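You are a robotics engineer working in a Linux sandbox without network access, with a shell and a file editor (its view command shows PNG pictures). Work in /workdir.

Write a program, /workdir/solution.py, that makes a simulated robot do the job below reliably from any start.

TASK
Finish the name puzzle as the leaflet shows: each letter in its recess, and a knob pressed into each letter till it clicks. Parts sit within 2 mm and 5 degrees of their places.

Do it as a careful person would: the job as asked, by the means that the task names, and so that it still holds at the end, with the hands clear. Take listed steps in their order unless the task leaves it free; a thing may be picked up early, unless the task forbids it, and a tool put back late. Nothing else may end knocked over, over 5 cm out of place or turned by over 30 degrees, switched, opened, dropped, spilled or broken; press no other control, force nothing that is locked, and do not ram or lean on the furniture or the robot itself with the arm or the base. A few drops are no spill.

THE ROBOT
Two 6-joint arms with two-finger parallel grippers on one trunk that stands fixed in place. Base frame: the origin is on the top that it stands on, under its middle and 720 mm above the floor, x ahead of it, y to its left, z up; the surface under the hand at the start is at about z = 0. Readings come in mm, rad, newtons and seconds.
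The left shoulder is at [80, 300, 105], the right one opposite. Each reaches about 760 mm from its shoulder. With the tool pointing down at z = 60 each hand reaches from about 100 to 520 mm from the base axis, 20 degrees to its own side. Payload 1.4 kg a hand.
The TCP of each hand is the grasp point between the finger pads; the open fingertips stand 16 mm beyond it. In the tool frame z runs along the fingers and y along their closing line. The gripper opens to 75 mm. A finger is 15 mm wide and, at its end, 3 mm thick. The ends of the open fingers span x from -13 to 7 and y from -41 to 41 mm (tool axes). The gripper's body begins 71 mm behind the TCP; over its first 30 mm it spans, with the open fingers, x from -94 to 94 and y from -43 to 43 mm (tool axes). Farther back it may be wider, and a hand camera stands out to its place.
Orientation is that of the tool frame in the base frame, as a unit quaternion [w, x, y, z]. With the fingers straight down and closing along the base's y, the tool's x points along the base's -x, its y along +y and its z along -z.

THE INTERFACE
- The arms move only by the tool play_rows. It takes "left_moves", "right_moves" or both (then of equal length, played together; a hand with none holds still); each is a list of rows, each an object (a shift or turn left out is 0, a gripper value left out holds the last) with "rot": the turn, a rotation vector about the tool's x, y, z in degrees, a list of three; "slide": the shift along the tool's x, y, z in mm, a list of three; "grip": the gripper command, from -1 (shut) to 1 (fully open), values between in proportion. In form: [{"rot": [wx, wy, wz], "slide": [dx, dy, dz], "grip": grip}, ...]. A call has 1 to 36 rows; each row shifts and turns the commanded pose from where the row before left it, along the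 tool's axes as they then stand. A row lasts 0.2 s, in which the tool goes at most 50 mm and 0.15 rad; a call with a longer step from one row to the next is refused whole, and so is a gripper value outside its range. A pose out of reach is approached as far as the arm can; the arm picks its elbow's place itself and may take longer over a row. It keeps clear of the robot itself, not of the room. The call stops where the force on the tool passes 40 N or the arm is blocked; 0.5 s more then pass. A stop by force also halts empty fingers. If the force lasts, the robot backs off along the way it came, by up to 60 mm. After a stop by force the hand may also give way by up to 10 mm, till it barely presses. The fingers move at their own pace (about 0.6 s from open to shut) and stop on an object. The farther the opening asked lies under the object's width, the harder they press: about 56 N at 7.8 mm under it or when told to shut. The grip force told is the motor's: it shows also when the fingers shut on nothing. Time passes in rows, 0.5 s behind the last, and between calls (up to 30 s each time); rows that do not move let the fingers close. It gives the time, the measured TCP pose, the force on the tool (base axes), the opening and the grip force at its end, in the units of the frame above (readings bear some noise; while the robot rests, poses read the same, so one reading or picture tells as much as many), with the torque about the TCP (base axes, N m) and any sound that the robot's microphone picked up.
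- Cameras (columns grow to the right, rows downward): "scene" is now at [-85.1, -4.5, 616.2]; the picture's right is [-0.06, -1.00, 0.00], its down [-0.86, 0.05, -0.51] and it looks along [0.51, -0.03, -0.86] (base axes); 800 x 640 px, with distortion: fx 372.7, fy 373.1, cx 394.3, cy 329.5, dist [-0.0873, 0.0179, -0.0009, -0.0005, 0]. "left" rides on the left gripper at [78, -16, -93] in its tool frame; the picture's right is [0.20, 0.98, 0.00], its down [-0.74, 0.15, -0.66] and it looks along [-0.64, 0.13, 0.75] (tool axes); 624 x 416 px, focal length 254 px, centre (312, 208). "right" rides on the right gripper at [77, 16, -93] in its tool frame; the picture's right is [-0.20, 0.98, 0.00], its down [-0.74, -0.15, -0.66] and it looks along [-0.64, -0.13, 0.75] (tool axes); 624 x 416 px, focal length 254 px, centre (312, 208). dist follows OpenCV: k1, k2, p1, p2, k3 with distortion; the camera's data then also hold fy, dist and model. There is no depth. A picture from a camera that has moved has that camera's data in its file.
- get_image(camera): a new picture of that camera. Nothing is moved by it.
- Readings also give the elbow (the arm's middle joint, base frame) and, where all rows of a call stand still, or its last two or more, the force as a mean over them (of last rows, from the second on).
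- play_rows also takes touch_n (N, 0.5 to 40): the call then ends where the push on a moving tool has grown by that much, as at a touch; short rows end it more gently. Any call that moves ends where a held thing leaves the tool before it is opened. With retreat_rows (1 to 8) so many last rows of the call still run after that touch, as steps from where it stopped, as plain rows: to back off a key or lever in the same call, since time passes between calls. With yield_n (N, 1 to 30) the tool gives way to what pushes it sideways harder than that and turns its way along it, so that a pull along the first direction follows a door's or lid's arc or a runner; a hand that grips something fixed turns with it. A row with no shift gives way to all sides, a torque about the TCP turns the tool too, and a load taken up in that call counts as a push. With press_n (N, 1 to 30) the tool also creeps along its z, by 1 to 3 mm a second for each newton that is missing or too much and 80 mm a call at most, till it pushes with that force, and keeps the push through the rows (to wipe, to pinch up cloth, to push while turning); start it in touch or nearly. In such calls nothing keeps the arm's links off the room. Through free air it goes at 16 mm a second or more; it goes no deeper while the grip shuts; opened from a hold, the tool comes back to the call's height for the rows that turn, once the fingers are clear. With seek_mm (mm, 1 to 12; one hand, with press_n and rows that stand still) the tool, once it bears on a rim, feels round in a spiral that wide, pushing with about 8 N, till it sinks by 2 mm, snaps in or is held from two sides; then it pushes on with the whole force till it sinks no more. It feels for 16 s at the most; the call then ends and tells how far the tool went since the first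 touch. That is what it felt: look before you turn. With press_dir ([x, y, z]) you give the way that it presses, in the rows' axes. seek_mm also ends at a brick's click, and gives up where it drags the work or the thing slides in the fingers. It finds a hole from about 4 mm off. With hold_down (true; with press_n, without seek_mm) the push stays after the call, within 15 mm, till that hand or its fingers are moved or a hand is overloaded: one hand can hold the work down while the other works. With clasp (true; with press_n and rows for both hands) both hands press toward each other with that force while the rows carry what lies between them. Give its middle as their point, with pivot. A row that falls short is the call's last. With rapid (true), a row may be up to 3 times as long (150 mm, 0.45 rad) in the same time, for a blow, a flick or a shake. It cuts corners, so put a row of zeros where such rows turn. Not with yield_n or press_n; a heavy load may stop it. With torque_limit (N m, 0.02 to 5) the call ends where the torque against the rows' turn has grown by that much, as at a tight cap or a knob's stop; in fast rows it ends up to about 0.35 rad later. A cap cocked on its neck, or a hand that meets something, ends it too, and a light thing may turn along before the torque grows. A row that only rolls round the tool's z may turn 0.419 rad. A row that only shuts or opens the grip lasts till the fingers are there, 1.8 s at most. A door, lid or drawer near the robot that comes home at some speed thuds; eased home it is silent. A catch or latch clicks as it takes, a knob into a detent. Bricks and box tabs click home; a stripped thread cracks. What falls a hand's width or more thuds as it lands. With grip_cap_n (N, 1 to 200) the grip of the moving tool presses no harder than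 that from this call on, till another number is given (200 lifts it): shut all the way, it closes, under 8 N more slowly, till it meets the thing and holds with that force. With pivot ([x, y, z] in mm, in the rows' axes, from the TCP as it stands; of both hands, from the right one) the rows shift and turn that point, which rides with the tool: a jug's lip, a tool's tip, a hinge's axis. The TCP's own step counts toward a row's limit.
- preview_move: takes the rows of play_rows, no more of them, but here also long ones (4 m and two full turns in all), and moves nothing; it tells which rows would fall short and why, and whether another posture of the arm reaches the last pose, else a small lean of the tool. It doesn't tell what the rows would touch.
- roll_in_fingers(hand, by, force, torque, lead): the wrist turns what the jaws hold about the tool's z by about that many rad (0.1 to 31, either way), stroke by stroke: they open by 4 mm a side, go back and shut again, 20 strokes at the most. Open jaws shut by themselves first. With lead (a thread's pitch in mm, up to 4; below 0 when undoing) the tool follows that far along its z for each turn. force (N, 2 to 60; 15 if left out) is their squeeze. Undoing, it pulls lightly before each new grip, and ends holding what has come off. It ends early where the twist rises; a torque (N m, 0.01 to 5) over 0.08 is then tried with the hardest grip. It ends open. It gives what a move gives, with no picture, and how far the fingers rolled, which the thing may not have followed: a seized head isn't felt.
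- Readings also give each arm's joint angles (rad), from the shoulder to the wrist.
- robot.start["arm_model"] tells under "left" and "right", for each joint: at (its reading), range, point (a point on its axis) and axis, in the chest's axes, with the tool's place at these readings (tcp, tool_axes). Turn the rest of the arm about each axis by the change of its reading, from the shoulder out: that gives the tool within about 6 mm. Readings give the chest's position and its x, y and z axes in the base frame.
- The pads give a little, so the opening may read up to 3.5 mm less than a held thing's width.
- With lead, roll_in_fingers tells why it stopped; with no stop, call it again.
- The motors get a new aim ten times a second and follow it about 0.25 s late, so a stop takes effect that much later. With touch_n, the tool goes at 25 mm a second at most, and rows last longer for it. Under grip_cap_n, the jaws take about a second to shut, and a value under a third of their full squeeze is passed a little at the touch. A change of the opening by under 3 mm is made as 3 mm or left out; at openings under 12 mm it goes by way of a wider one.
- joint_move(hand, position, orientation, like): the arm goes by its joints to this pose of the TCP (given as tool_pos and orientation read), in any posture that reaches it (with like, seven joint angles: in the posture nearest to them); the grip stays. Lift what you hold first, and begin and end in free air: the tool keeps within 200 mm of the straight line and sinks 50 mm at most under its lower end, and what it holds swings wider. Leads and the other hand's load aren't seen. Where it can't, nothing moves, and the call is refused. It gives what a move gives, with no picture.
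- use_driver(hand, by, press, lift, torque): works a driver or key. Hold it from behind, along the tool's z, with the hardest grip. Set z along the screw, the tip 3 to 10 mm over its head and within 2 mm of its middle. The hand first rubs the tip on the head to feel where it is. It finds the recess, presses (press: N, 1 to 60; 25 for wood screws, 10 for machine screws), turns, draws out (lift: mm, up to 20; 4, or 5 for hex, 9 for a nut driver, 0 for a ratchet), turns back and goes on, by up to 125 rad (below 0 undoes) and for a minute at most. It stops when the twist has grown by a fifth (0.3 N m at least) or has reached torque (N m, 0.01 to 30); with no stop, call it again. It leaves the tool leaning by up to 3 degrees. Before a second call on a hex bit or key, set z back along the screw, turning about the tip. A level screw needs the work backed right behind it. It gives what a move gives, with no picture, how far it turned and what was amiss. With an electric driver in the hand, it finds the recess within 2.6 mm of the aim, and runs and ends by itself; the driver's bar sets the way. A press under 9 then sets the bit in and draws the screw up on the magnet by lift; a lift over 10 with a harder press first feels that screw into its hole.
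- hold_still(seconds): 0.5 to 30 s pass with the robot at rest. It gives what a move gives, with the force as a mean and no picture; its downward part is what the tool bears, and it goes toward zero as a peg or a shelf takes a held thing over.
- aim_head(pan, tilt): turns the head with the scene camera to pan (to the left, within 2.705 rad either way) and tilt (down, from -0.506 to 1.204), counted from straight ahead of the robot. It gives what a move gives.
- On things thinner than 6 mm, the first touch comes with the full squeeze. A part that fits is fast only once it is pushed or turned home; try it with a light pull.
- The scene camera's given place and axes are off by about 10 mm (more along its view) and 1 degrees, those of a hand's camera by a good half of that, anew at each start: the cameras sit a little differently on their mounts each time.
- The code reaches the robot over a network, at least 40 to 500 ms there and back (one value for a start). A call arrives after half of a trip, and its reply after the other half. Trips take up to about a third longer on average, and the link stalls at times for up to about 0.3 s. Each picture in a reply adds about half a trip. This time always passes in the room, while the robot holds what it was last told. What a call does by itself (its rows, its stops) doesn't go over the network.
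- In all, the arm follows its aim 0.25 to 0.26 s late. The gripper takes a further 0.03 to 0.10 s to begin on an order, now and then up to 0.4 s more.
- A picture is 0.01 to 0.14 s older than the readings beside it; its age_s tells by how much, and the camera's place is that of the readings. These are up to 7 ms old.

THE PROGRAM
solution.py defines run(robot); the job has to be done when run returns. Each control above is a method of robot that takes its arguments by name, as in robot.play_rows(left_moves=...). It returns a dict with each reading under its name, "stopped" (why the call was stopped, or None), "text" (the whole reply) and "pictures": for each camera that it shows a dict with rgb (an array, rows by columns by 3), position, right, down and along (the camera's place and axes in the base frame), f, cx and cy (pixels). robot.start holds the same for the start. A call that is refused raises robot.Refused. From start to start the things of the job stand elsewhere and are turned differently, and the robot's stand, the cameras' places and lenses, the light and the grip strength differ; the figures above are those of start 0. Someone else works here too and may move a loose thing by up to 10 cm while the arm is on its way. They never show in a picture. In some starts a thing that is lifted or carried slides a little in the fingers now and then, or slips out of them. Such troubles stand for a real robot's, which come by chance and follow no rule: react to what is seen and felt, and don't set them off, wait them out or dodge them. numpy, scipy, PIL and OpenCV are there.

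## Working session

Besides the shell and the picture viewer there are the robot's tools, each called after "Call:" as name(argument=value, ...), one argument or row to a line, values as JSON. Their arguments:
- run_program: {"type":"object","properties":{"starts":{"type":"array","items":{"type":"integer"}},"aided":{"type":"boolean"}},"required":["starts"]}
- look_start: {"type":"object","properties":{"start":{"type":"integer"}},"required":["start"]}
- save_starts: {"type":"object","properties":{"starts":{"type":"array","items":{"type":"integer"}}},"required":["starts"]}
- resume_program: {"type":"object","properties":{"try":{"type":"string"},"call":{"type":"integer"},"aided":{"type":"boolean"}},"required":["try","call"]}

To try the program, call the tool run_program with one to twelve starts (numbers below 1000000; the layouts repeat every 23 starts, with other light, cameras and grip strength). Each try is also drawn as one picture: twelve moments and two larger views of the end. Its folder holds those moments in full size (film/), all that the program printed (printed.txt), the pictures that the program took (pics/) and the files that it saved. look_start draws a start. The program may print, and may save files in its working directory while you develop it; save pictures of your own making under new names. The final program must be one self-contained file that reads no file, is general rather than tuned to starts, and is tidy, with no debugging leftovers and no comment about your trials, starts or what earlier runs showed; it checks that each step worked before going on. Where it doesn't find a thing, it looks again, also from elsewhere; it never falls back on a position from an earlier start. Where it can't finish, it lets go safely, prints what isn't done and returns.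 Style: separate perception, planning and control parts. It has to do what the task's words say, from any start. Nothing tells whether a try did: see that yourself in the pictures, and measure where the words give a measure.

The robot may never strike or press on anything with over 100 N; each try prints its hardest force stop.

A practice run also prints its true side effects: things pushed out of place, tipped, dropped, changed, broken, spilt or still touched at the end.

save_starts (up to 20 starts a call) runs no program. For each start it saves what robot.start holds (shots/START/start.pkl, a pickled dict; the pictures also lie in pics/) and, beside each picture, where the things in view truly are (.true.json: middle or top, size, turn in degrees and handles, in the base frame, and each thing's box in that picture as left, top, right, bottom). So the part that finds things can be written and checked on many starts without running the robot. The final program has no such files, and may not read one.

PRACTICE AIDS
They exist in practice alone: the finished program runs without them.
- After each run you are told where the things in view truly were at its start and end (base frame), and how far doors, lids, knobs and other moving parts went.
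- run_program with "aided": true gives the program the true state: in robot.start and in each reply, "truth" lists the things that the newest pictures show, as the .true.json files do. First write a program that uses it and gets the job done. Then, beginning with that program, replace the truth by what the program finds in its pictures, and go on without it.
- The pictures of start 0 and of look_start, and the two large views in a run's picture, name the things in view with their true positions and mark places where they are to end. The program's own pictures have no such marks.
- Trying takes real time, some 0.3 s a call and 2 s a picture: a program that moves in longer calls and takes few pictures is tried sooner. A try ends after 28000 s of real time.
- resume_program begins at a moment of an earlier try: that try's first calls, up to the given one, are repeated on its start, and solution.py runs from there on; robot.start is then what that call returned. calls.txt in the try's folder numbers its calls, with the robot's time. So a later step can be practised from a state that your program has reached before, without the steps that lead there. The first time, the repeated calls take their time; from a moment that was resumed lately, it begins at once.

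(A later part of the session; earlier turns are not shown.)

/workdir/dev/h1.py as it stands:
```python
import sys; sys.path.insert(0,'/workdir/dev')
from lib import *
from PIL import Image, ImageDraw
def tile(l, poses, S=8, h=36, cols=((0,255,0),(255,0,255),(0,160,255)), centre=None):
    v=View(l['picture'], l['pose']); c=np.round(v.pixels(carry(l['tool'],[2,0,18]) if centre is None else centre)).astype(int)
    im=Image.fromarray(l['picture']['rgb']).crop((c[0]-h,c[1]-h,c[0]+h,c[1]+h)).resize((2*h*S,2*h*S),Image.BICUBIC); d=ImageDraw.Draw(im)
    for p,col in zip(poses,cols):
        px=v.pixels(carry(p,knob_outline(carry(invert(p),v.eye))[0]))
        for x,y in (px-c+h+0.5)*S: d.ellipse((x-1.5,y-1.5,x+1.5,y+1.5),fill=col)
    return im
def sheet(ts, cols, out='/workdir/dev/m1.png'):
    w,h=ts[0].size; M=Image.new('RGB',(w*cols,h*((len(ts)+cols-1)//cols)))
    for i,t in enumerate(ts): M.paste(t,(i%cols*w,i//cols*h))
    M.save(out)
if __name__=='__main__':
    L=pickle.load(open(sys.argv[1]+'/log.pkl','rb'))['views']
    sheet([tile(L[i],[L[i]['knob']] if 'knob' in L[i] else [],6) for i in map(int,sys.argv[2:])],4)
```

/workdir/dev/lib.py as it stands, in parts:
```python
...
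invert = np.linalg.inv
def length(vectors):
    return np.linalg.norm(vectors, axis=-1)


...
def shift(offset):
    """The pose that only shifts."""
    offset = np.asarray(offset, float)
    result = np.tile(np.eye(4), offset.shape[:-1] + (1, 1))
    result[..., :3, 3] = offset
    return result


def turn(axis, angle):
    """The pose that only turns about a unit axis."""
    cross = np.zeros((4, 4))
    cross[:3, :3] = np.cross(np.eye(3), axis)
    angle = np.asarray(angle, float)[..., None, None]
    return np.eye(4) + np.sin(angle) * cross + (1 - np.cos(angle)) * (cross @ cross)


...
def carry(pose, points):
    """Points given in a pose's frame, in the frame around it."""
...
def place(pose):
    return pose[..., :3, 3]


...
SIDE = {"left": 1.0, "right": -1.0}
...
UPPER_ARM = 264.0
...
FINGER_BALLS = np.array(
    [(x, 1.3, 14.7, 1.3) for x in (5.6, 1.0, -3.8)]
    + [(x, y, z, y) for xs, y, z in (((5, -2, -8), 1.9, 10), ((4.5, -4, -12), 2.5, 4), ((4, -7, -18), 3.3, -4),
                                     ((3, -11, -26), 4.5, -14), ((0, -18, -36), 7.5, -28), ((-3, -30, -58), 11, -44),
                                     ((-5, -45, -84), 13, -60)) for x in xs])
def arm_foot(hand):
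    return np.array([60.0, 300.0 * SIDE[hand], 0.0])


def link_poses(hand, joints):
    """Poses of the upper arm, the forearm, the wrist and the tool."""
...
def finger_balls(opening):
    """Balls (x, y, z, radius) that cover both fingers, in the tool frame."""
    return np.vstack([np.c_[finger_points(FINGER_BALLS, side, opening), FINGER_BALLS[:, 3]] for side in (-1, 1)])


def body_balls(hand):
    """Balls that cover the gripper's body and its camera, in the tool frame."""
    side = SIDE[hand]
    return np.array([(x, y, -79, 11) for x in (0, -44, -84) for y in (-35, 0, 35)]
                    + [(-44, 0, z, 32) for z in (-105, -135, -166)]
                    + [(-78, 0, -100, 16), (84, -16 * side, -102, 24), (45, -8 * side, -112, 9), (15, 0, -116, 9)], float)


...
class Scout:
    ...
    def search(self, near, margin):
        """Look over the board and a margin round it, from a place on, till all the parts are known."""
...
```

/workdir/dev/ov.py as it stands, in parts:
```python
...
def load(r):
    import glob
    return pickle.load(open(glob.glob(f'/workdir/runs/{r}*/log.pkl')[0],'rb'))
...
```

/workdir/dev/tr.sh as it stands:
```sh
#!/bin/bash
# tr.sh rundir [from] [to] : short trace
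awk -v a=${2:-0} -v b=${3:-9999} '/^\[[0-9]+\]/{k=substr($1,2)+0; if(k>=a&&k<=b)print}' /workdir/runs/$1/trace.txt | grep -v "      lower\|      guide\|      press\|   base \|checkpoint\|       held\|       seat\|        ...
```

Call:
run_program(
  starts=[0],
)

```text
start 0: the program ran to its end; ended at 73 s after 524 calls; force stops 0; side effects: none; picture: runs/025_start0/film.png
truly, at the start (base frame, mm): puzzle letter middle [239.0, -318.0, 14.0], turned -107.0 degrees; puzzle letter middle [197.0, -224.0, 14.0], turned 6.0 degrees; puzzle letter middle [204.0, 209.0, 14.0], turned 36.0 degrees; puzzle letter middle [158.0, -395.0, 14.0], turned 92.0 degrees; puzzle letter middle [331.0, 252.0, 14.0], turned 111.0 degrees; puzzle knob middle [377.0, 301.0, 12.0], turned 41.0 degrees; puzzle knob middle [199.0, 86.0, 12.0], turned -168.0 degrees; puzzle knob middle [306.0, 399.0, 6.0], turned -95.0 degrees; puzzle knob middle [353.0, -477.0, 6.0], turned -57.0 degrees; puzzle knob middle [369.0, -272.0, 12.0], turned -109.0 degrees; name puzzle base middle [295.0, -50.0, 12.0], turned -90.0 degrees; project board middle [275.0, -50.0, 8.0], turned -90.0 degrees; yellow t-shirt middle [140.0, 540.0, 32.0], its own corners (two of the hem, then the upper outer ends) [[144.0, 461.0, 1.0], [141.0, 533.0, 1.0], [244.0, 579.0, 1.0], [65.0, 479.0, 1.0]], the middle of its top edge [165.0, 634.0, 2.0], 21% lying open; leaflet middle [502.0, 41.0, 273.0], turned -89.0 degrees; dish of teal paint middle [710.0, 340.0, 148.0], turned 90.0 degrees; round gift tag middle [715.0, -288.0, 154.0], turned 90.0 degrees
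truly, at the end (base frame, mm): puzzle letter middle [239.0, -318.0, 14.0], turned -107.0 degrees; puzzle letter middle [197.0, -224.0, 14.0], turned 6.0 degrees; puzzle letter middle [204.0, 209.0, 14.0], turned 36.0 degrees; puzzle letter middle [158.0, -395.0, 14.0], turned 92.0 degrees; puzzle letter middle [331.0, 252.0, 14.0], turned 111.0 degrees; puzzle knob middle [377.0, 301.0, 12.0], turned 41.0 degrees; puzzle knob middle [199.0, 86.0, 12.0], turned -168.0 degrees; puzzle knob middle [306.0, 399.0, 6.0], turned -95.0 degrees; puzzle knob middle [353.0, -477.0, 6.0], turned -57.0 degrees; puzzle knob middle [369.0, -272.0, 12.0], turned -109.0 degrees; name puzzle base middle [295.0, -50.0, 12.0], turned -90.0 degrees; project board middle [275.0, -50.0, 8.0], turned -90.0 degrees; yellow t-shirt middle [140.0, 540.0, 32.0], its own corners (two of the hem, then the upper outer ends) [[144.0, 461.0, 1.0], [141.0, 533.0, 1.0], [244.0, 579.0, 1.0], [65.0, 479.0, 1.0]], the middle of its top edge [165.0, 634.0, 2.0], 21% lying open; leaflet middle [502.0, 41.0, 273.0], turned -89.0 degrees; dish of teal paint middle [710.0, 340.0, 148.0], turned 90.0 degrees; round gift tag middle [715.0, -288.0, 154.0], turned 90.0 degrees
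left hand would fall short: row 12, 13, 14, 15, 16, 17, 18, 19 (row 12: the arm would meet the robot's body; short by 8.0 mm and 0.0 rad; no clear posture reaches the last pose from here)
left hand would fall short: row 23, 24, 25, 26, 27, 28, 29, 30, 31 (row 23: the arm would meet the robot's body; short by 4.0 mm and 0.0 rad; no clear posture reaches the last pose from here)
left hand would fall short: row 18, 19, 20, 21, 22, 23, 24, 25, 26, 27, 28, 29, 30, 31, 32, 33, 34 (row 18: the arm would meet the robot's body; short by 4.0 mm and 0.0 rad; no clear posture reaches the last pose from here)
left hand would fall short: row 6, 7, 8, 9, 10, 11, 12, 13, 14, 15, 16, 17, 18, 19, 20, 21, 22, 23, 24, 25, 26, 27, 28, 29, 30, 31, 32, 33, 34, 35 (row 6: the arm would meet the robot's body; short by 22.0 mm and 0.122 rad; no clear posture reaches the last pose from here)
left hand would fall short: row 31, 32, 33, 34, 35 (row 31: the arm would meet the robot's body; short by 4.0 mm and 0.0 rad; no clear posture reaches the last pose from here)
```

```bash
cd /workdir/dev; cat > n17.py <<'E'
from ov import *
import re
from collections import Counter
O=pickle.load(open('/workdir/runs/025_start0/probe.pkl','rb')); B=[]; F=[]; why=Counter()
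for h,op,path,txt in O:
    m=re.search(r'\(row (\d+): ([^;]*); short by ([\d.]+)',txt)
    why[m.group(2) if m else txt[:40]]+=1
    if not m: F+= [(h,op,q) for q in path[5:]]; continue
    k=int(m.group(1))-1
    if k<=5: continue
    F+=[(h,op,q) for q in path[5:k]]
    if 'body' in m.group(2): B.append((h,op,path[k-1],path[k]))
print(why,len(B),len(F))
pickle.dump((B,F),open('bound.pkl','wb'))
if __name__=='__main__':
    ims=[]
    P=[];Q=[]
    for h,op,q in F:
        up,fo,wr,to=link_poses(h,q); b=np.vstack([body_balls(h),finger_balls(op)]); p=carry(to,b[:,:3])-arm_foot(h)
        P.append(np.c_[p*[1,SIDE[h],1],b[:,3]]); Q.append(np.c_[carry(turn(Z,-q[0]),p)*[1,SIDE[h],1],b[:,3]])
    P=np.vstack(P);Q=np.vstack(Q)
    for A in (P,Q):
      for z0,z1 in ((0,30),(30,60),(60,100),(100,150),(150,220)):
        im=Image.new('RGB',(290,560),'white'); d=ImageDraw.Draw(im)
        for x,y,z,r in A[(A[:,2]>z0)&(A[:,2]<z1)&(length(A[:,:2])<190)]:
            r=r*1.7; u,v=60+1.7*x,280-1.7*y; d.ellipse((u-r,v-r,u+r,v+r),fill=(90,90,200))
        for R in (50,100): d.ellipse((60-1.7*R,280-1.7*R,60+1.7*R,280+1.7*R),outline='red')
        d.text((2,2),f'{z0}-{z1}',fill='black'); ims.append(im)
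    sheet(ims,5)
E
python n17.py
```

```text
Counter({"the arm would meet the robot's body": 455, 'every row is in reach': 65}) 422 7793
```

View /workdir/dev/m1.png

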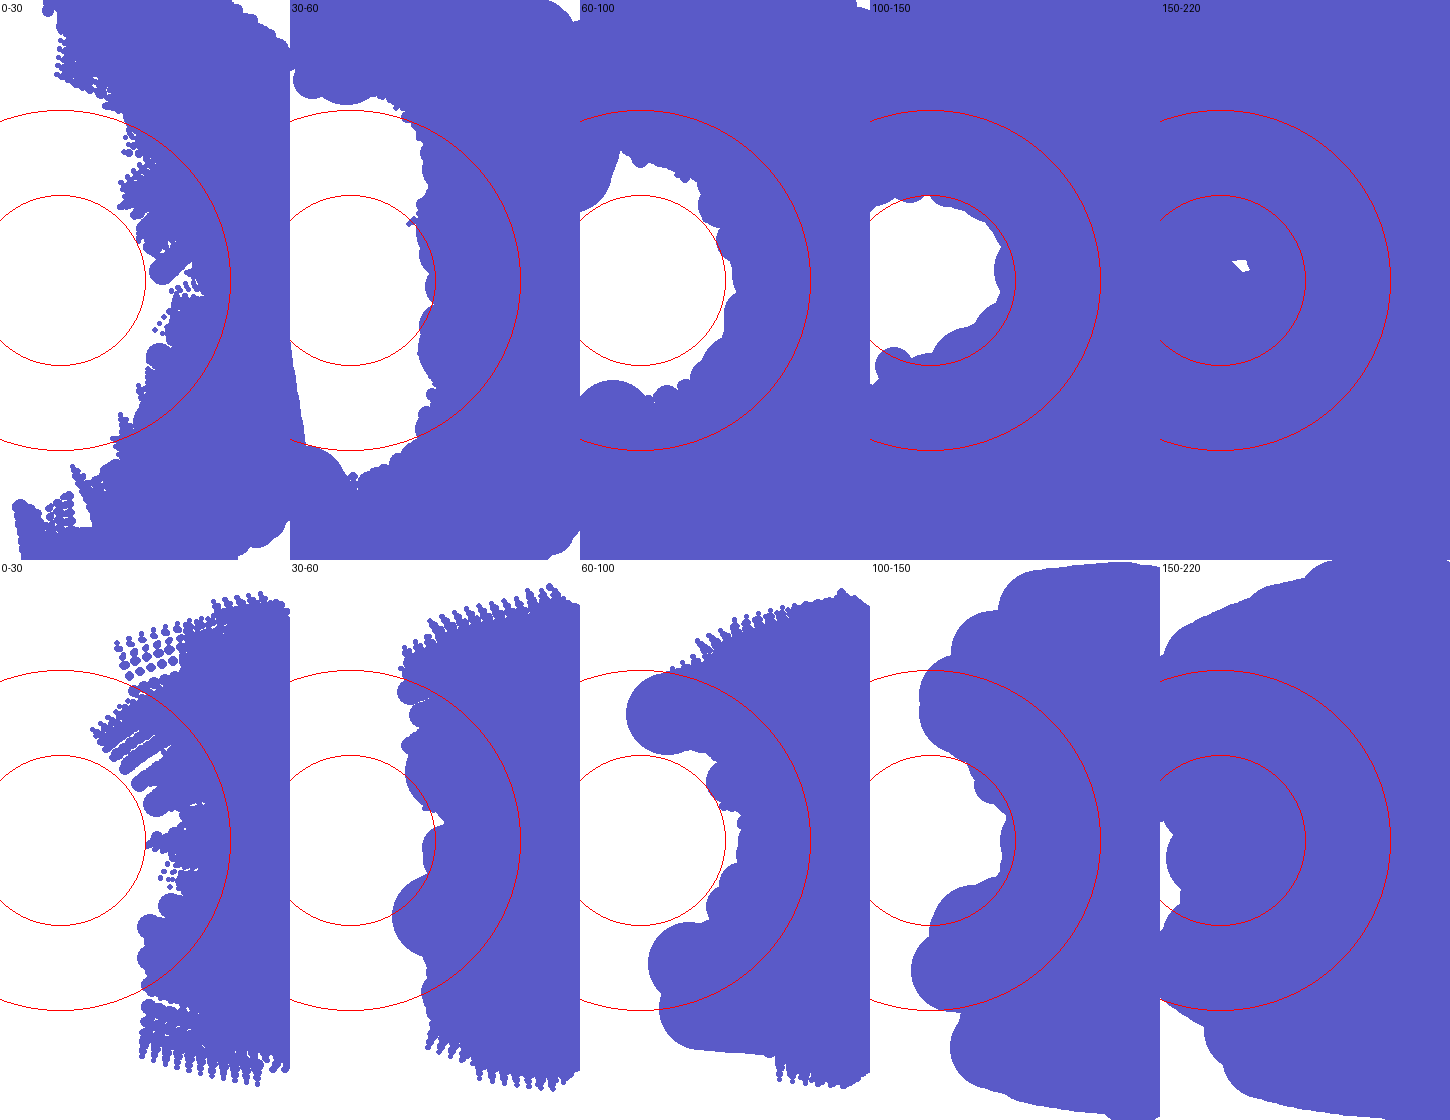

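```bash
cd /workdir/dev; cat > n18.py <<'E'
from ov import *
B,F=pickle.load(open('bound.pkl','rb'))
def boxd(p,lo,hi):
    d=np.maximum(lo-p,p-hi); return length(np.maximum(d,0))+np.minimum(d.max(-1),0)
def prep(items,extra=None):
    P=[];L=[];R=[];Y_=[]
    for h,op,q in items:
        up,fo,wr,to=link_poses(h,q); b=np.vstack([body_balls(h),finger_balls(op)]); p=carry(to,b[:,:3])
        P.append(p-arm_foot(h)); L.append(carry(invert(up),p)); R.append(b[:,3]); Y_.append(carry(turn(Z,-q[0]),p-arm_foot(h)))
    return map(np.array,(P,L,R,Y_))
P,L,R,Yw=prep([(h,op,(a+b)/2) for h,op,a,b in B])
def dist(x,P,L,R,Yw):
    a=boxd(P,np.array([-x[0],-x[1],-50]),x[:3])-R
    b=boxd(Yw,np.array([-40,-x[4],0]),x[3:6])-R
    c=boxd(L,np.array([-40,-x[7],0]),np.array([x[6],x[7],300]))-R
    return np.stack([a,b,c],1)
r=least_squares(lambda x:dist(x,P,L,R,Yw).min((1,2)),[45,110,60,55,40,130,40,40.],loss='soft_l1',f_scale=2)
print(r.x,np.percentile(r.fun,[0,5,25,50,75,95,100]))
Dd=dist(r.x,P,L,R,Yw); nb=len(body_balls('left'))
from collections import defaultdict
g=defaultdict(list)
for i,d in enumerate(Dd):
    k,j=np.unravel_index(d.argmin(),d.shape); j=j if j<nb else nb+(j-nb)%len(FINGER_BALLS)
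    g[k,j].append(d.min())
allb=np.vstack([body_balls('left'),FINGER_BALLS])
for k in sorted(g): print(k[0],allb[k[1]],len(g[k]),np.percentile(g[k],[0,25,50,75,100]).round())
E
python n18.py
```

```text
[ 31.56 102.08  65.26  61.68  15.54 125.48  21.38  33.25] [-20.43  -8.98  -3.08   0.08   2.88   7.95  28.71]
0 [-84. -35. -79.  11.] 1 [4. 4. 4. 4. 4.]
0 [  84.  -16. -102.   24.] 6 [-13.  -7.  -3.   2.   5.]
0 [ 5.6  1.3 14.7  1.3] 19 [-5. -1.  1.  5. 11.]
0 [ 1.   1.3 14.7  1.3] 2 [-1.  0.  2.  3.  4.]
0 [-3.8  1.3 14.7  1.3] 3 [-6. -4. -2.  2.  7.]
0 [ 5.   1.9 10.   1.9] 3 [-1. -0.  0.  2.  4.]
0 [-2.   1.9 10.   1.9] 1 [-3. -3. -3. -3. -3.]
0 [-8.   1.9 10.   1.9] 4 [-4. -3. -2.  1.  6.]
0 [-12.    2.5   4.    2.5] 1 [2. 2. 2. 2. 2.]
0 [ 4.   3.3 -4.   3.3] 3 [-4. -1.  3.  3.  3.]
0 [-18.    3.3  -4.    3.3] 1 [-0. -0. -0. -0. -0.]
0 [  3.    4.5 -14.    4.5] 3 [-2. -1.  0.  2.  3.]
0 [-11.    4.5 -14.    4.5] 2 [-3. -2. -1. -0.  0.]
0 [-26.    4.5 -14.    4.5] 5 [-2. -2.  1.  1.  2.]
0 [  0.    7.5 -28.    7.5] 3 [-2. -1.  1.  2.  3.]
0 [-18.    7.5 -28.    7.5] 2 [-2. -2. -2. -2. -2.]
0 [-36.    7.5 -28.    7.5] 4 [-3. -3. -2. -1. -0.]
0 [ -3.  11. -44.  11.] 13 [-4. -2.  2.  6.  7.]
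0 [-30.  11. -44.  11.] 6 [-4. -3. -2. -0.  0.]
0 [-58.  11. -44.  11.] 10 [-12.  -8.  -2.   1.   3.]
0 [ -5.  13. -60.  13.] 5 [-4. -2. -0.  5. 29.]
0 [-45.  13. -60.  13.] 2 [-8. -5. -2.  1.  4.]
0 [-84.  13. -60.  13.] 3 [-1.  4.  9.  9. 10.]
1 [  0. -35. -79.  11.] 12 [-6. -1.  0.  1.  3.]
1 [  0.  35. -79.  11.] 7 [-7. -6. -1.  0.  3.]
1 [-44. -35. -79.  11.] 4 [-5. -4. -2. -1.  0.]
1 [-44.  35. -79.  11.] 7 [-6. -4. -4.  0.  4.]
1 [-84. -35. -79.  11.] 9 [-5. -5. -2.  1.  3.]
1 [-84.  35. -79.  11.] 5 [-7. -6. -5. -5. -3.]
1 [ -44.    0. -135.   32.] 1 [-1. -1. -1. -1. -1.]
1 [  84.  -16. -102.   24.] 39 [-13.  -6.  -3.   1.  11.]
1 [  45.   -8. -112.    9.] 1 [1. 1. 1. 1. 1.]
1 [  15.    0. -116.    9.] 2 [-3.  0.  3.  6. 10.]
1 [ 5.6  1.3 14.7  1.3] 12 [-12.  -6.  -1.   2.   5.]
1 [-3.8  1.3 14.7  1.3] 2 [-2. -1. -0.  1.  2.]
1 [ 5.   1.9 10.   1.9] 2 [-13. -10.  -8.  -6.  -3.]
1 [4.5 2.5 4.  2.5] 2 [-6. -5. -3. -1.  1.]
1 [  3.    4.5 -14.    4.5] 13 [-3. -0.  1.  3.  8.]
1 [-11.    4.5 -14.    4.5] 1 [1. 1. 1. 1. 1.]
1 [-26.    4.5 -14.    4.5] 1 [-0. -0. -0. -0. -0.]
1 [  0.    7.5 -28.    7.5] 11 [-3. -1.  0.  1.  4.]
1 [-18.    7.5 -28.    7.5] 3 [-1. -0.  0.  1.  1.]
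1 [-36.    7.5 -28.    7.5] 2 [1. 2. 2. 3. 3.]
1 [ -3.  11. -44.  11.] 19 [-4. -1.  2.  4.  9.]
1 [-30.  11. -44.  11.] 11 [-7. -3. -2. -0.  2.]
1 [-58.  11. -44.  11.] 5 [-5. -1. -1.  1.  1.]
1 [ -5.  13. -60.  13.] 28 [-6.  2.  3.  5. 13.]
1 [-45.  13. -60.  13.] 8 [-1.  3.  5.  6.  7.]
1 [-84.  13. -60.  13.] 24 [-20.  -3.   2.   4.   9.]
2 [  0. -35. -79.  11.] 1 [8. 8. 8. 8. 8.]
2 [  0.  35. -79.  11.] 1 [3. 3. 3. 3. 3.]
2 [  84.  -16. -102.   24.] 82 [-20.  -6.   0.   2.  13.]
2 [  0.    7.5 -28.    7.5] 2 [ 5.  7.  9. 11. 13.]
2 [ -3.  11. -44.  11.] 3 [ 9.  9.  9. 10. 10.]
```

```bash
cd /workdir/dev; cat > n19.py <<'E'
from ov import *
B,F=pickle.load(open('bound.pkl','rb'))
def boxd(p,lo,hi):
    d=np.maximum(lo-p,p-hi); return length(np.maximum(d,0))+np.minimum(d.max(-1),0)
items=[(h,op,(a+b)/2) for h,op,a,b in B]
items+=[('left',13,np.array([1.1,-0.12,2.23,1.3,0.,0.3])),('right',64.7,np.array([-1.5,-0.16,2.41,1.18,0.31,-0.54])),('right',64.7,np.array([-1.55,0.05,2.32,1.25,0.37,-0.39]))]
S=np.array([SIDE[h] for h,_,_ in items]); OP=np.array([o for _,o,_ in items],float)
TO=np.array([shift(-arm_foot(h))@link_poses(h,q)[3] for h,_,q in items]); UP=np.array([invert(link_poses(h,q)[0])@link_poses(h,q)[3] for h,_,q in items]); YW=np.array([turn(Z,-q[0]) for _,_,q in items])@TO
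G=np.array([g for g in itertools.product((-1,0,1),repeat=3) if np.abs(g).sum()>=2],float)
def pts(x):
    cam=carry(shift(x[8:11])@turn(Z,x[14]/100)@turn(Y,x[15]/100),G*x[11:14])
    out=[]
    for s,op in zip(S,OP):
        b=np.vstack([body_balls('left')[:13],finger_balls(op),np.c_[cam,np.zeros(len(cam))],
          [(x[16],sg*(op/2+x[17]),x[18],0) for sg in(-1,1)],[(x[19],sg*(op/2+x[20]),x[21],0) for sg in(-1,1)]]); b[:,1]*=s; out.append(b)
    return np.array(out)
def app(T,p): return p@np.swapaxes(T[:,:3,:3],1,2)+T[:,None,:3,3]
def dist(x):
    b=pts(x); p,R=b[...,:3],b[...,3]
    a=boxd(app(TO,p),np.array([-x[0],-x[1],-50]),x[:3])-R
    y=app(YW,p); bb=np.hypot(np.hypot(y[...,0]-x[3],np.maximum(np.abs(y[...,1])-x[4],0)),np.maximum(np.abs(y[...,2]-x[5])-x[23],0))-x[22]-R
    c=boxd(app(UP,p),np.array([-40,-x[7],0]),np.array([x[6],x[7],300]))-R
    return np.stack([a,bb,c],1)
x0=np.array([35,105,62,20,20,105,25,33., 84,-16,-102,12,22,20,-20,-70, 7,25,-58,-94,25,-62,38,10])
r=least_squares(lambda x:np.r_[dist(x).min((1,2))[:-3],(x-x0)/15],x0,loss='soft_l1',f_scale=2)
Dd=dist(r.x); m=Dd.min((1,2)); print(r.x,np.percentile(m[:-3],[0,5,25,50,75,95,100]),m[-3:])
from collections import defaultdict
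g=defaultdict(list); allb=pts(r.x)[0]
for i,d in enumerate(Dd):
    k,j=np.unravel_index(d.argmin(),d.shape); g[k,('body' if j<13 else 'finger' if j<13+48 else 'cam' if j<61+20 else 'root')].append(d.min())
for k in sorted(g): print(k,len(g[k]),np.percentile(g[k],[0,25,50,75,100]).round())
E
python n19.py
```

```text
[  33.81  106.3    55.29    5.14  -10.88   99.     31.43   25.78   77.37  -15.99 -109.32   17.76  -13.88   13.6   -38.22  -90.74    8.7    24.64  -65.29  -90.18   29.66  -59.38   63.16   -1.27] [-12.02  -5.64  -1.99  -0.09   1.75   5.43  25.45] [23.45 -3.8  -0.85]
(np.int64(0), 'cam') 3 [-1. -0.  1.  1.  1.]
(np.int64(0), 'finger') 87 [-8. -3. -0.  2. 25.]
(np.int64(0), 'root') 5 [-0.  4.  4.  5.  5.]
(np.int64(1), 'body') 50 [-12.  -6.  -3.  -1.  13.]
(np.int64(1), 'cam') 56 [-7. -2.  0.  2.  7.]
(np.int64(1), 'finger') 117 [-4. -1.  1.  2.  7.]
(np.int64(1), 'root') 41 [-4. -2. -0.  1.  4.]
(np.int64(2), 'body') 1 [3. 3. 3. 3. 3.]
(np.int64(2), 'cam') 64 [-7. -2. -0.  2. 13.]
(np.int64(2), 'root') 1 [4. 4. 4. 4. 4.]
```

```bash
cd /workdir/dev; grep -n "=====\|SETBACK" /workdir/runs/024_start29/trace.txt | cut -c1-100 | head -40; grep -h "STOPPED" -A6 /workdir/runs/024_start29/trace.txt | grep width | head -3
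```

```text
39:[12] ===== do_letter H 234.10
101:[18] ===== do_letter A 324.60
131:[21] ===== do_letter A 380.10
420:[32] SETBACK the A is not seen lying in its recess
422:[32] ===== do_letter A 659.20
426:[33] ===== do_letter Z 672.90
507:[39] ===== do_letter E 778.30
539:[42] ===== do_letter E 851.20
622:[48] ===== do_letter L 958.60
655:[51] ===== do_letter L 1024.20
982:[62] SETBACK the L does not go in
998:[62] ===== do_letter L 1346.50
1203:[71] ===== do_knob H 1537.10
1272:[77] ===== do_knob A 1620.70
1454:[88] ===== do_knob Z 1809.20
1557:[95] ===== do_knob E 1966.50
1721:[108] SETBACK the knob does not swing into line
1739:[108] ===== do_knob E 2184.40
1926:[121] ===== do_knob L 2412.60
1948:[121] SETBACK the left arm was stopped: out of reach
1950:[121] ===== do_knob L 2428.00
1972:[121] SETBACK the left arm was stopped: out of reach
1974:[121] ===== do_knob L 2429.60
1996:[121] SETBACK the left arm was stopped: out of reach
1998:[121] ===== do_knob L 2432.40
2020:[121] SETBACK the left arm was stopped: out of reach
2022:[121] ===== do_knob L 2434.70
2044:[121] SETBACK the left arm was stopped: out of reach
2046:[121] ===== do_knob L 2437.80
2069:[121] SETBACK the left arm was stopped: out of reach
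2071:[121] ===== do_knob L 2439.30
2094:[121] SETBACK the left arm was stopped: out of reach
2096:[121] ===== do_knob L 2440.90
2119:[121] SETBACK the left arm was stopped: out of reach
2121:[121] ===== do_knob L 2442.50
2144:[121] SETBACK the left arm was stopped: out of reach
2146:[121] ===== do_knob L 2444.10
2169:[121] SETBACK the left arm was stopped: out of reach
left_gripper_width: 74.9
left_gripper_width: 74.9
left_gripper_width: 74.9
```

```bash
cd /workdir/dev; cat > n20.py <<'E'
from ov import *
B,F=pickle.load(open('bound.pkl','rb'))
def boxd(p,lo,hi):
    d=np.maximum(lo-p,p-hi); return length(np.maximum(d,0))+np.minimum(d.max(-1),0)
items=[(h,op,(a+b)/2) for h,op,a,b in B]
items+=[('left',75,np.array([1.1,-0.12,2.23,1.3,0.,0.3])),('right',64.7,np.array([-1.5,-0.16,2.41,1.18,0.31,-0.54])),('right',64.7,np.array([-1.55,0.05,2.32,1.25,0.37,-0.39]))]
TO=np.array([shift(-arm_foot(h))@link_poses(h,q)[3] for h,_,q in items]); UP=np.array([invert(link_poses(h,q)[0])@link_poses(h,q)[3] for h,_,q in items]); YW=np.array([turn(Z,-q[0]) for _,_,q in items])@TO
b=np.array([np.vstack([body_balls(h),finger_balls(op)]) for h,op,_ in items]); p,R=b[...,:3],b[...,3]
def app(T,p): return p@np.swapaxes(T[:,:3,:3],1,2)+T[:,None,:3,3]
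def dist(x):
    a=boxd(app(TO,p),np.array([-x[0],-x[1],-50]),x[:3])-R
    u=app(UP,p); 
    bb=length(app(YW,p)-[x[3],0,x[4]])-x[5]-R
    c=np.hypot(length(u[...,:2]),np.maximum(u[...,2]-UPPER_ARM,0)+np.maximum(-u[...,2],0))-x[6]-R
    return np.stack([a,bb,c],1)
def res(x):
    m=dist(x).min((1,2)); return np.where(m>0,3*m,m)
r=least_squares(res,[35,105,62,5,99,60,35.],loss='soft_l1',f_scale=4)
for x in (r.x,[36,108,62,10,100,58,36]):
  Dd=dist(np.array(x,float)); m=Dd.min((1,2)); print(x,np.percentile(m[:-3],[0,5,25,50,75,95,99,100]),m[-3:])
  for k in range(3): print(k,np.percentile(m[Dd.min(2).argmin(1)==k],[0,5,25,50,75,95,100]))
for i in np.argsort(-m)[:8]: print(items[i],m[i],place(TO[i]))
E
python n20.py
```

```text
[ 37.74 107.74  58.69  18.32 100.48  50.    27.45] [-17.4  -10.85  -5.33  -2.49  -0.18   2.84   5.53  21.85] [ 1.42 -5.24 -5.08]
0 [-17.4   -8.95  -6.08  -2.94  -0.33   3.81  21.85]
1 [-15.07 -11.11  -5.11  -2.22  -0.18   2.61  11.05]
2 [-8.19 -6.19 -4.51 -2.81 -0.26  4.7   6.65]
[36, 108, 62, 10, 100, 58, 36] [-19.57 -13.3   -8.07  -4.2   -1.37   2.02   4.61  21.71] [-1.1  -5.5  -3.34]
0 [-19.25  -9.47  -6.75  -3.73  -0.88   4.42  21.71]
1 [-19.57 -12.83  -7.02  -3.3   -0.96   1.46   3.54]
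2 [-16.74 -14.4  -12.95 -10.29  -6.9   -3.16   4.63]
('left', 75, array([-1.59,  0.19,  2.34,  0.99,  0.44, -1.02])) 21.708607205507505 [ 102.57 -162.9    12.87]
('left', 75, array([ 0.16, -0.25,  2.75,  0.94, -0.52,  1.4 ])) 6.5293434235320476 [ 103.82 -104.76   14.2 ]
('left', 75, array([-1.03, -0.1 ,  2.51,  1.05,  0.43, -1.5 ])) 5.435071843528476 [162.71 -57.27  30.17]
('right', 20, array([ 1.34, -0.1 ,  2.28,  1.36,  0.3 ,  1.52])) 4.709608757962639 [ 23.97 130.31  50.59]
('right', 20, array([ 0.87, -0.07,  2.49,  1.16, -0.21,  0.48])) 4.626729754090562 [89.99 21.4  29.53]
('left', 75, array([-0.89, -0.72,  2.85,  0.74,  0.36, -1.3 ])) 4.5385473330844235 [158.   -37.89  13.07]
('right', 20, array([ 1.2 , -0.31,  2.49,  1.11,  0.49,  1.39])) 4.378386376311321 [ 10.02 137.13  28.32]
('right', 20, array([0.93, 0.07, 2.21, 1.39, 0.16, 0.47])) 4.367231887289049 [58.74 90.03 64.52]
```

```bash
cd /workdir/dev; ./tr.sh 024_start29 48 71; echo; ./tr.sh 024_start34 | awk '/do_letter L/{p=1} /do_knob H/{p=0} p'
```

```text
[48] recess E 0.95 132 [-0.22 0.21 -1.25 0.06 1.3 0.21] -0.75 misfit 1.51
[48] ===== do_letter L 958.60
[49] letter L [343.89 464.61 4.14] 17.31 [ 0.82 -2.18] 1.00 72
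[49] stands [0. 0. 0.65 0. 0. ]
[49] knob 0.65 [332.05 522.86 22.67] [ 0. 0. -1.] 1
[49] move left False 5.56 16 7.50 12.00
[50] hover [ 0.33 0.83 1.39 1.86 0.83 -0.24] 1.00 64
[50] grip 14.80 16
[51] laid -0.01 [200.6 55.8 31.43]
[51] ===== do_letter L 1024.20
[52] letter L [189.39 51.6 5.5 ] -134.74 [-3.17 -0.37] 1.00 64
[52] move left True 1.15 56 7.50 6.00
[53] hover [ 0.9 0.83 0.43 -0.64 -1.9 -0.17] 0.98 100
[53] grip 55.10 56
[55] aim [ 1.82 -0.77 35.22] depth 0.00
[55] left 0.24
[56] aim [-0.39 2.39 2.75] depth -0.81
[56] left -1.67
[57] aim [-0.59 0.36 2.66] depth -0.68
[57] left -1.48
[58] aim [-0.67 0.87 2.72] depth -0.98
[58] left 0.46
[59] aim [ 0.77 2.89 -0.09] depth -1.52
[59] left -1.82
[60] aim [ 0.97 0.72 12.63] depth -1.59
[60] left -1.37
[61] aim [-0.12 -0.32 0.79] depth -1.54
[61] left -1.92
[62] aim [ 2.03 -1.2 13.08] depth -1.52
[62] left -1.82
[62] SETBACK the L does not go in
[62] laid 0.90 [178.66 10.34 28.44]
[62] ===== do_letter L 1346.50
[63] letter L [186.77 14.66 5.93] 30.07 [-0.99 -1.4 ] 1.00 91
[63] move left True 1.14 56 7.50 6.00
[64] hover [-1.34 -0.87 0.76 -0.2 -0.51 -0.67] 1.00 102
[64] grip 55.10 56
[66] aim [ 2.52 -0.06 39.18] depth 0.00
[66] left -0.36
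[67] aim [0.19 2.32 0.99] depth -0.27
[67] left -0.52
[68] aim [-0.38 1.27 3.8 ] depth -0.00
[68] left -1.65
[69] aim [-0.54 0.28 -0.46] depth -0.14
[69] left -0.01
[70] aim [-0.3 1.12 2.37] depth -0.04
[70] in -2.79 4
[71] recess L 1.00 83 [ 0.27 -0.74 -0.88 -2.07 1.67 -0.16] 0.70 misfit 1.49
[71] ===== do_knob H 1537.10

[50] ===== do_letter L 801.70
[51] letter L [347.43 216.6 9.94] 127.81 [ 3.56 -2.22] 0.94 79
[51] knob 0.88 [320.14 275.43 11.65] [ 0.96 0.24 -0.12] 1
[51] move left False 7.16 40 7.50 30.00
[52] hover [ 0.21 -1.31 -1.17 0.93 0.39 -0.2 ] 0.87 55
[52] grip 39.00 40
[53] SETBACK the L is not seen well in the fingers
[53] laid 1.55 [184.67 17.66 32.48]
[53] ===== do_letter L 871.70
[54] letter L [175.48 2.05 6.55] 150.25 [ 3.62 -1.2 ] 0.94 79
[54] move right True 1.42 56 7.50 0.00
[55] hover [ 0.68 0.78 1.05 0.83 0.41 -0.66] 0.89 88
[55] grip 55.20 56
[57] aim [-2.89 0.97 35.18] depth 0.00
[57] left 1.01
[58] aim [-0.82 -0.7 2.29] depth -2.25
[58] in -2.76 1
[59] recess L 0.86 84 [-0.48 -0.02 0.87 0.24 -3.84 0.13] 2.12 misfit 3.18
[59] SETBACK the L is not seen lying in its recess
[59] ===== do_letter L 961.10
[60] recess L 0.89 50 [-1.22 0.02 -0.37 -0.43 1.86 -0.12] 0.48 misfit 1.50
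```

```bash
cd /workdir/dev; ./tr.sh 024_start24 | awk '/do_letter L/{p=1} /do_knob H/{p=0} p'; echo; ./tr.sh 024_start30 | awk '/do_letter L/{p=1} /do_knob H/{p=0} p'
```

```text
[41] ===== do_letter L 584.20
[42] letter L [372.48 193.95 5.03] -92.39 [-0.49 -1.98] 1.00 83
[42] knob 0.86 [300.34 265.58 11.65] [-0.82 0.56 -0.12] 1
[42] move left False 9.91 40 7.50 -42.00
[43] hover [-1.99 0.08 0.55 2.1 -0.99 -0.64] 0.95 97
[43] grip 38.90 40
[44] laid 1.53 [196.29 -99.44 29.12]
[44] ===== do_letter L 654.10
[45] letter L [ 194.8 -132.1 4.77] -178.51 [ 0.18 -0.85] 0.98 89
[45] move right True 1.18 56 7.50 6.00
[46] hover [ 0.24 0.1 0.6 0.76 0.23 -0.79] 0.99 98
[46] grip 55.10 56
[48] aim [-1.05 2.45 33.31] depth 0.00
[48] left -1.03
[49] aim [-1.24 -2.07 3.04] depth -0.24
[49] left -2.11
[50] aim [-0.78 -1.19 2.86] depth 0.14
[50] left -2.01
[51] aim [-0.64 0.51 3.36] depth 0.08
[51] left -0.60
[52] aim [-0.47 -1.64 3.42] depth 0.22
[52] left 0.33
[53] aim [-1.31 -0.75 3.22] depth -0.14
[53] left -1.21
[54] aim [-0.6 -1.18 3.03] depth -0.48
[54] left -0.97
[55] aim [-0.13 -0.77 3.03] depth -0.18
[55] left -0.95
[55] SETBACK the L does not go in
[55] laid -0.36 [189.44 4.72 30.35]
[55] ===== do_letter L 931.60
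[56] letter L [195.65 -9.4 5.93] -59.90 [-1.83 -1.03] 1.00 83
[56] move right True 1.06 56 7.50 6.00
[57] hover [ 0.03 1.24 -0.89 0.7 -0.98 -0.03] 0.99 98
[57] grip 55.40 56
[59] aim [-2.05 0.67 33.43] depth 0.00
[59] left -0.83
[60] aim [-0.68 -1.75 3.09] depth -0.02
[60] left -0.04
[61] aim [-0.4 -0.85 3.04] depth -0.22
[61] left -0.01
[62] aim [-0.84 -1.12 3.6 ] depth -0.04
[62] left -0.77
[63] aim [-0.38 -1.56 1.32] depth -0.07
[63] left 0.23
[64] aim [-0.3 -1.61 2.69] depth -0.15
[64] left -0.43
[65] aim [-0.64 0.56 2.83] depth -0.39
[65] left -0.64
[66] aim [ 0.08 -1.28 2.8 ] depth -0.14
[66] left -0.27
[66] SETBACK the L does not go in
[66] laid -0.72 [189.55 4.39 24.13]
[66] ===== do_letter L 1189.90
[67] letter L [196.09 -9. 5.15] -60.55 [-0.57 0.79] 0.97 99
[67] stands [0.15 0. 0. 0. 0. ]
[67] move right True 1.11 56 7.50 12.00
[68] hover [ 0.63 -0.3 0.13 -0.06 -0.01 0.27] 1.00 93
[68] grip 55.40 56
[70] aim [-3.92 1.25 33.14] depth 0.00
[70] left -1.07
[71] aim [ 0.08 -1.24 1.64] depth -0.12
[71] left 0.56
[72] aim [ 0.88 -0.85 3.45] depth -1.17
[72] left -0.23
[73] aim [-0.23 -0.73 2.45] depth -1.16
[73] left -0.46
[74] aim [-0.53 -0.78 2.87] depth -1.17
[74] left -0.89
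[75] aim [-0.02 -0.87 2.17] depth -0.77
[75] left -0.35
[76] aim [-0.63 -0.49 2.39] depth -0.94
[76] left -1.70
[77] aim [ 0.09 -0.97 3.33] depth -0.76
[77] in -4.28 7
[78] recess L 0.99 92 [-1.43 -0.2 -1.08 -0.47 -0.36 0.44] -0.72 misfit 2.24

[54] ===== do_letter L 754.60
[55] letter L [363.71 370.84 5.59] 89.76 [ 0.98 -0.17] 0.97 74
[55] stands [0. 0.24 0. 0. 0. ]
[55] move left False 9.30 16 7.50 -36.00
[56] hover [-0.75 0.59 -0.19 0.15 0.93 -0.29] 0.89 67
[56] grip 15.10 16
[57] SETBACK the L is not seen well in the fingers
[57] laid -1.24 [180.68 35.19 38.97]
[57] ===== do_letter L 822.60
[58] letter L [192.26 15.43 5.11] 0.09 [ 0.21 -0.39] 1.00 63
[58] knob 0.84 [216.98 109.23 11.65] [ 0.62 -0.77 -0.12] 1
[58] move right True 1.46 56 7.50 0.00
[59] hover [-0.11 0.89 0.88 0.4 0.02 0.48] 0.97 88
[59] grip 55.20 56
[61] aim [-0.5 -1.14 37.56] depth 0.00
[61] left 3.31
[62] aim [-0.11 1.66 4.16] depth -4.46
[62] left 0.16
[63] aim [-0.47 0.33 3.92] depth -5.63
[63] left -2.56
[64] aim [ 0.12 -0.13 2.83] depth -6.16
[64] left 0.38
[65] aim [-0.83 0.02 3.2 ] depth -6.62
[65] left 0.62
[66] aim [-1.22 -0.5 3.27] depth -7.11
[66] in -3.54 5
[67] recess L 0.88 80 [-0.92 -0.14 0.66 0.11 -3.16 0.45] 1.72 misfit 3.23
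[67] SETBACK the L is not seen lying in its recess
[67] ===== do_letter L 1013.70
[68] recess L 0.99 74 [-1.04 0.88 -2.59 1.06 1.4 -0.08] -1.59 misfit 2.82
```

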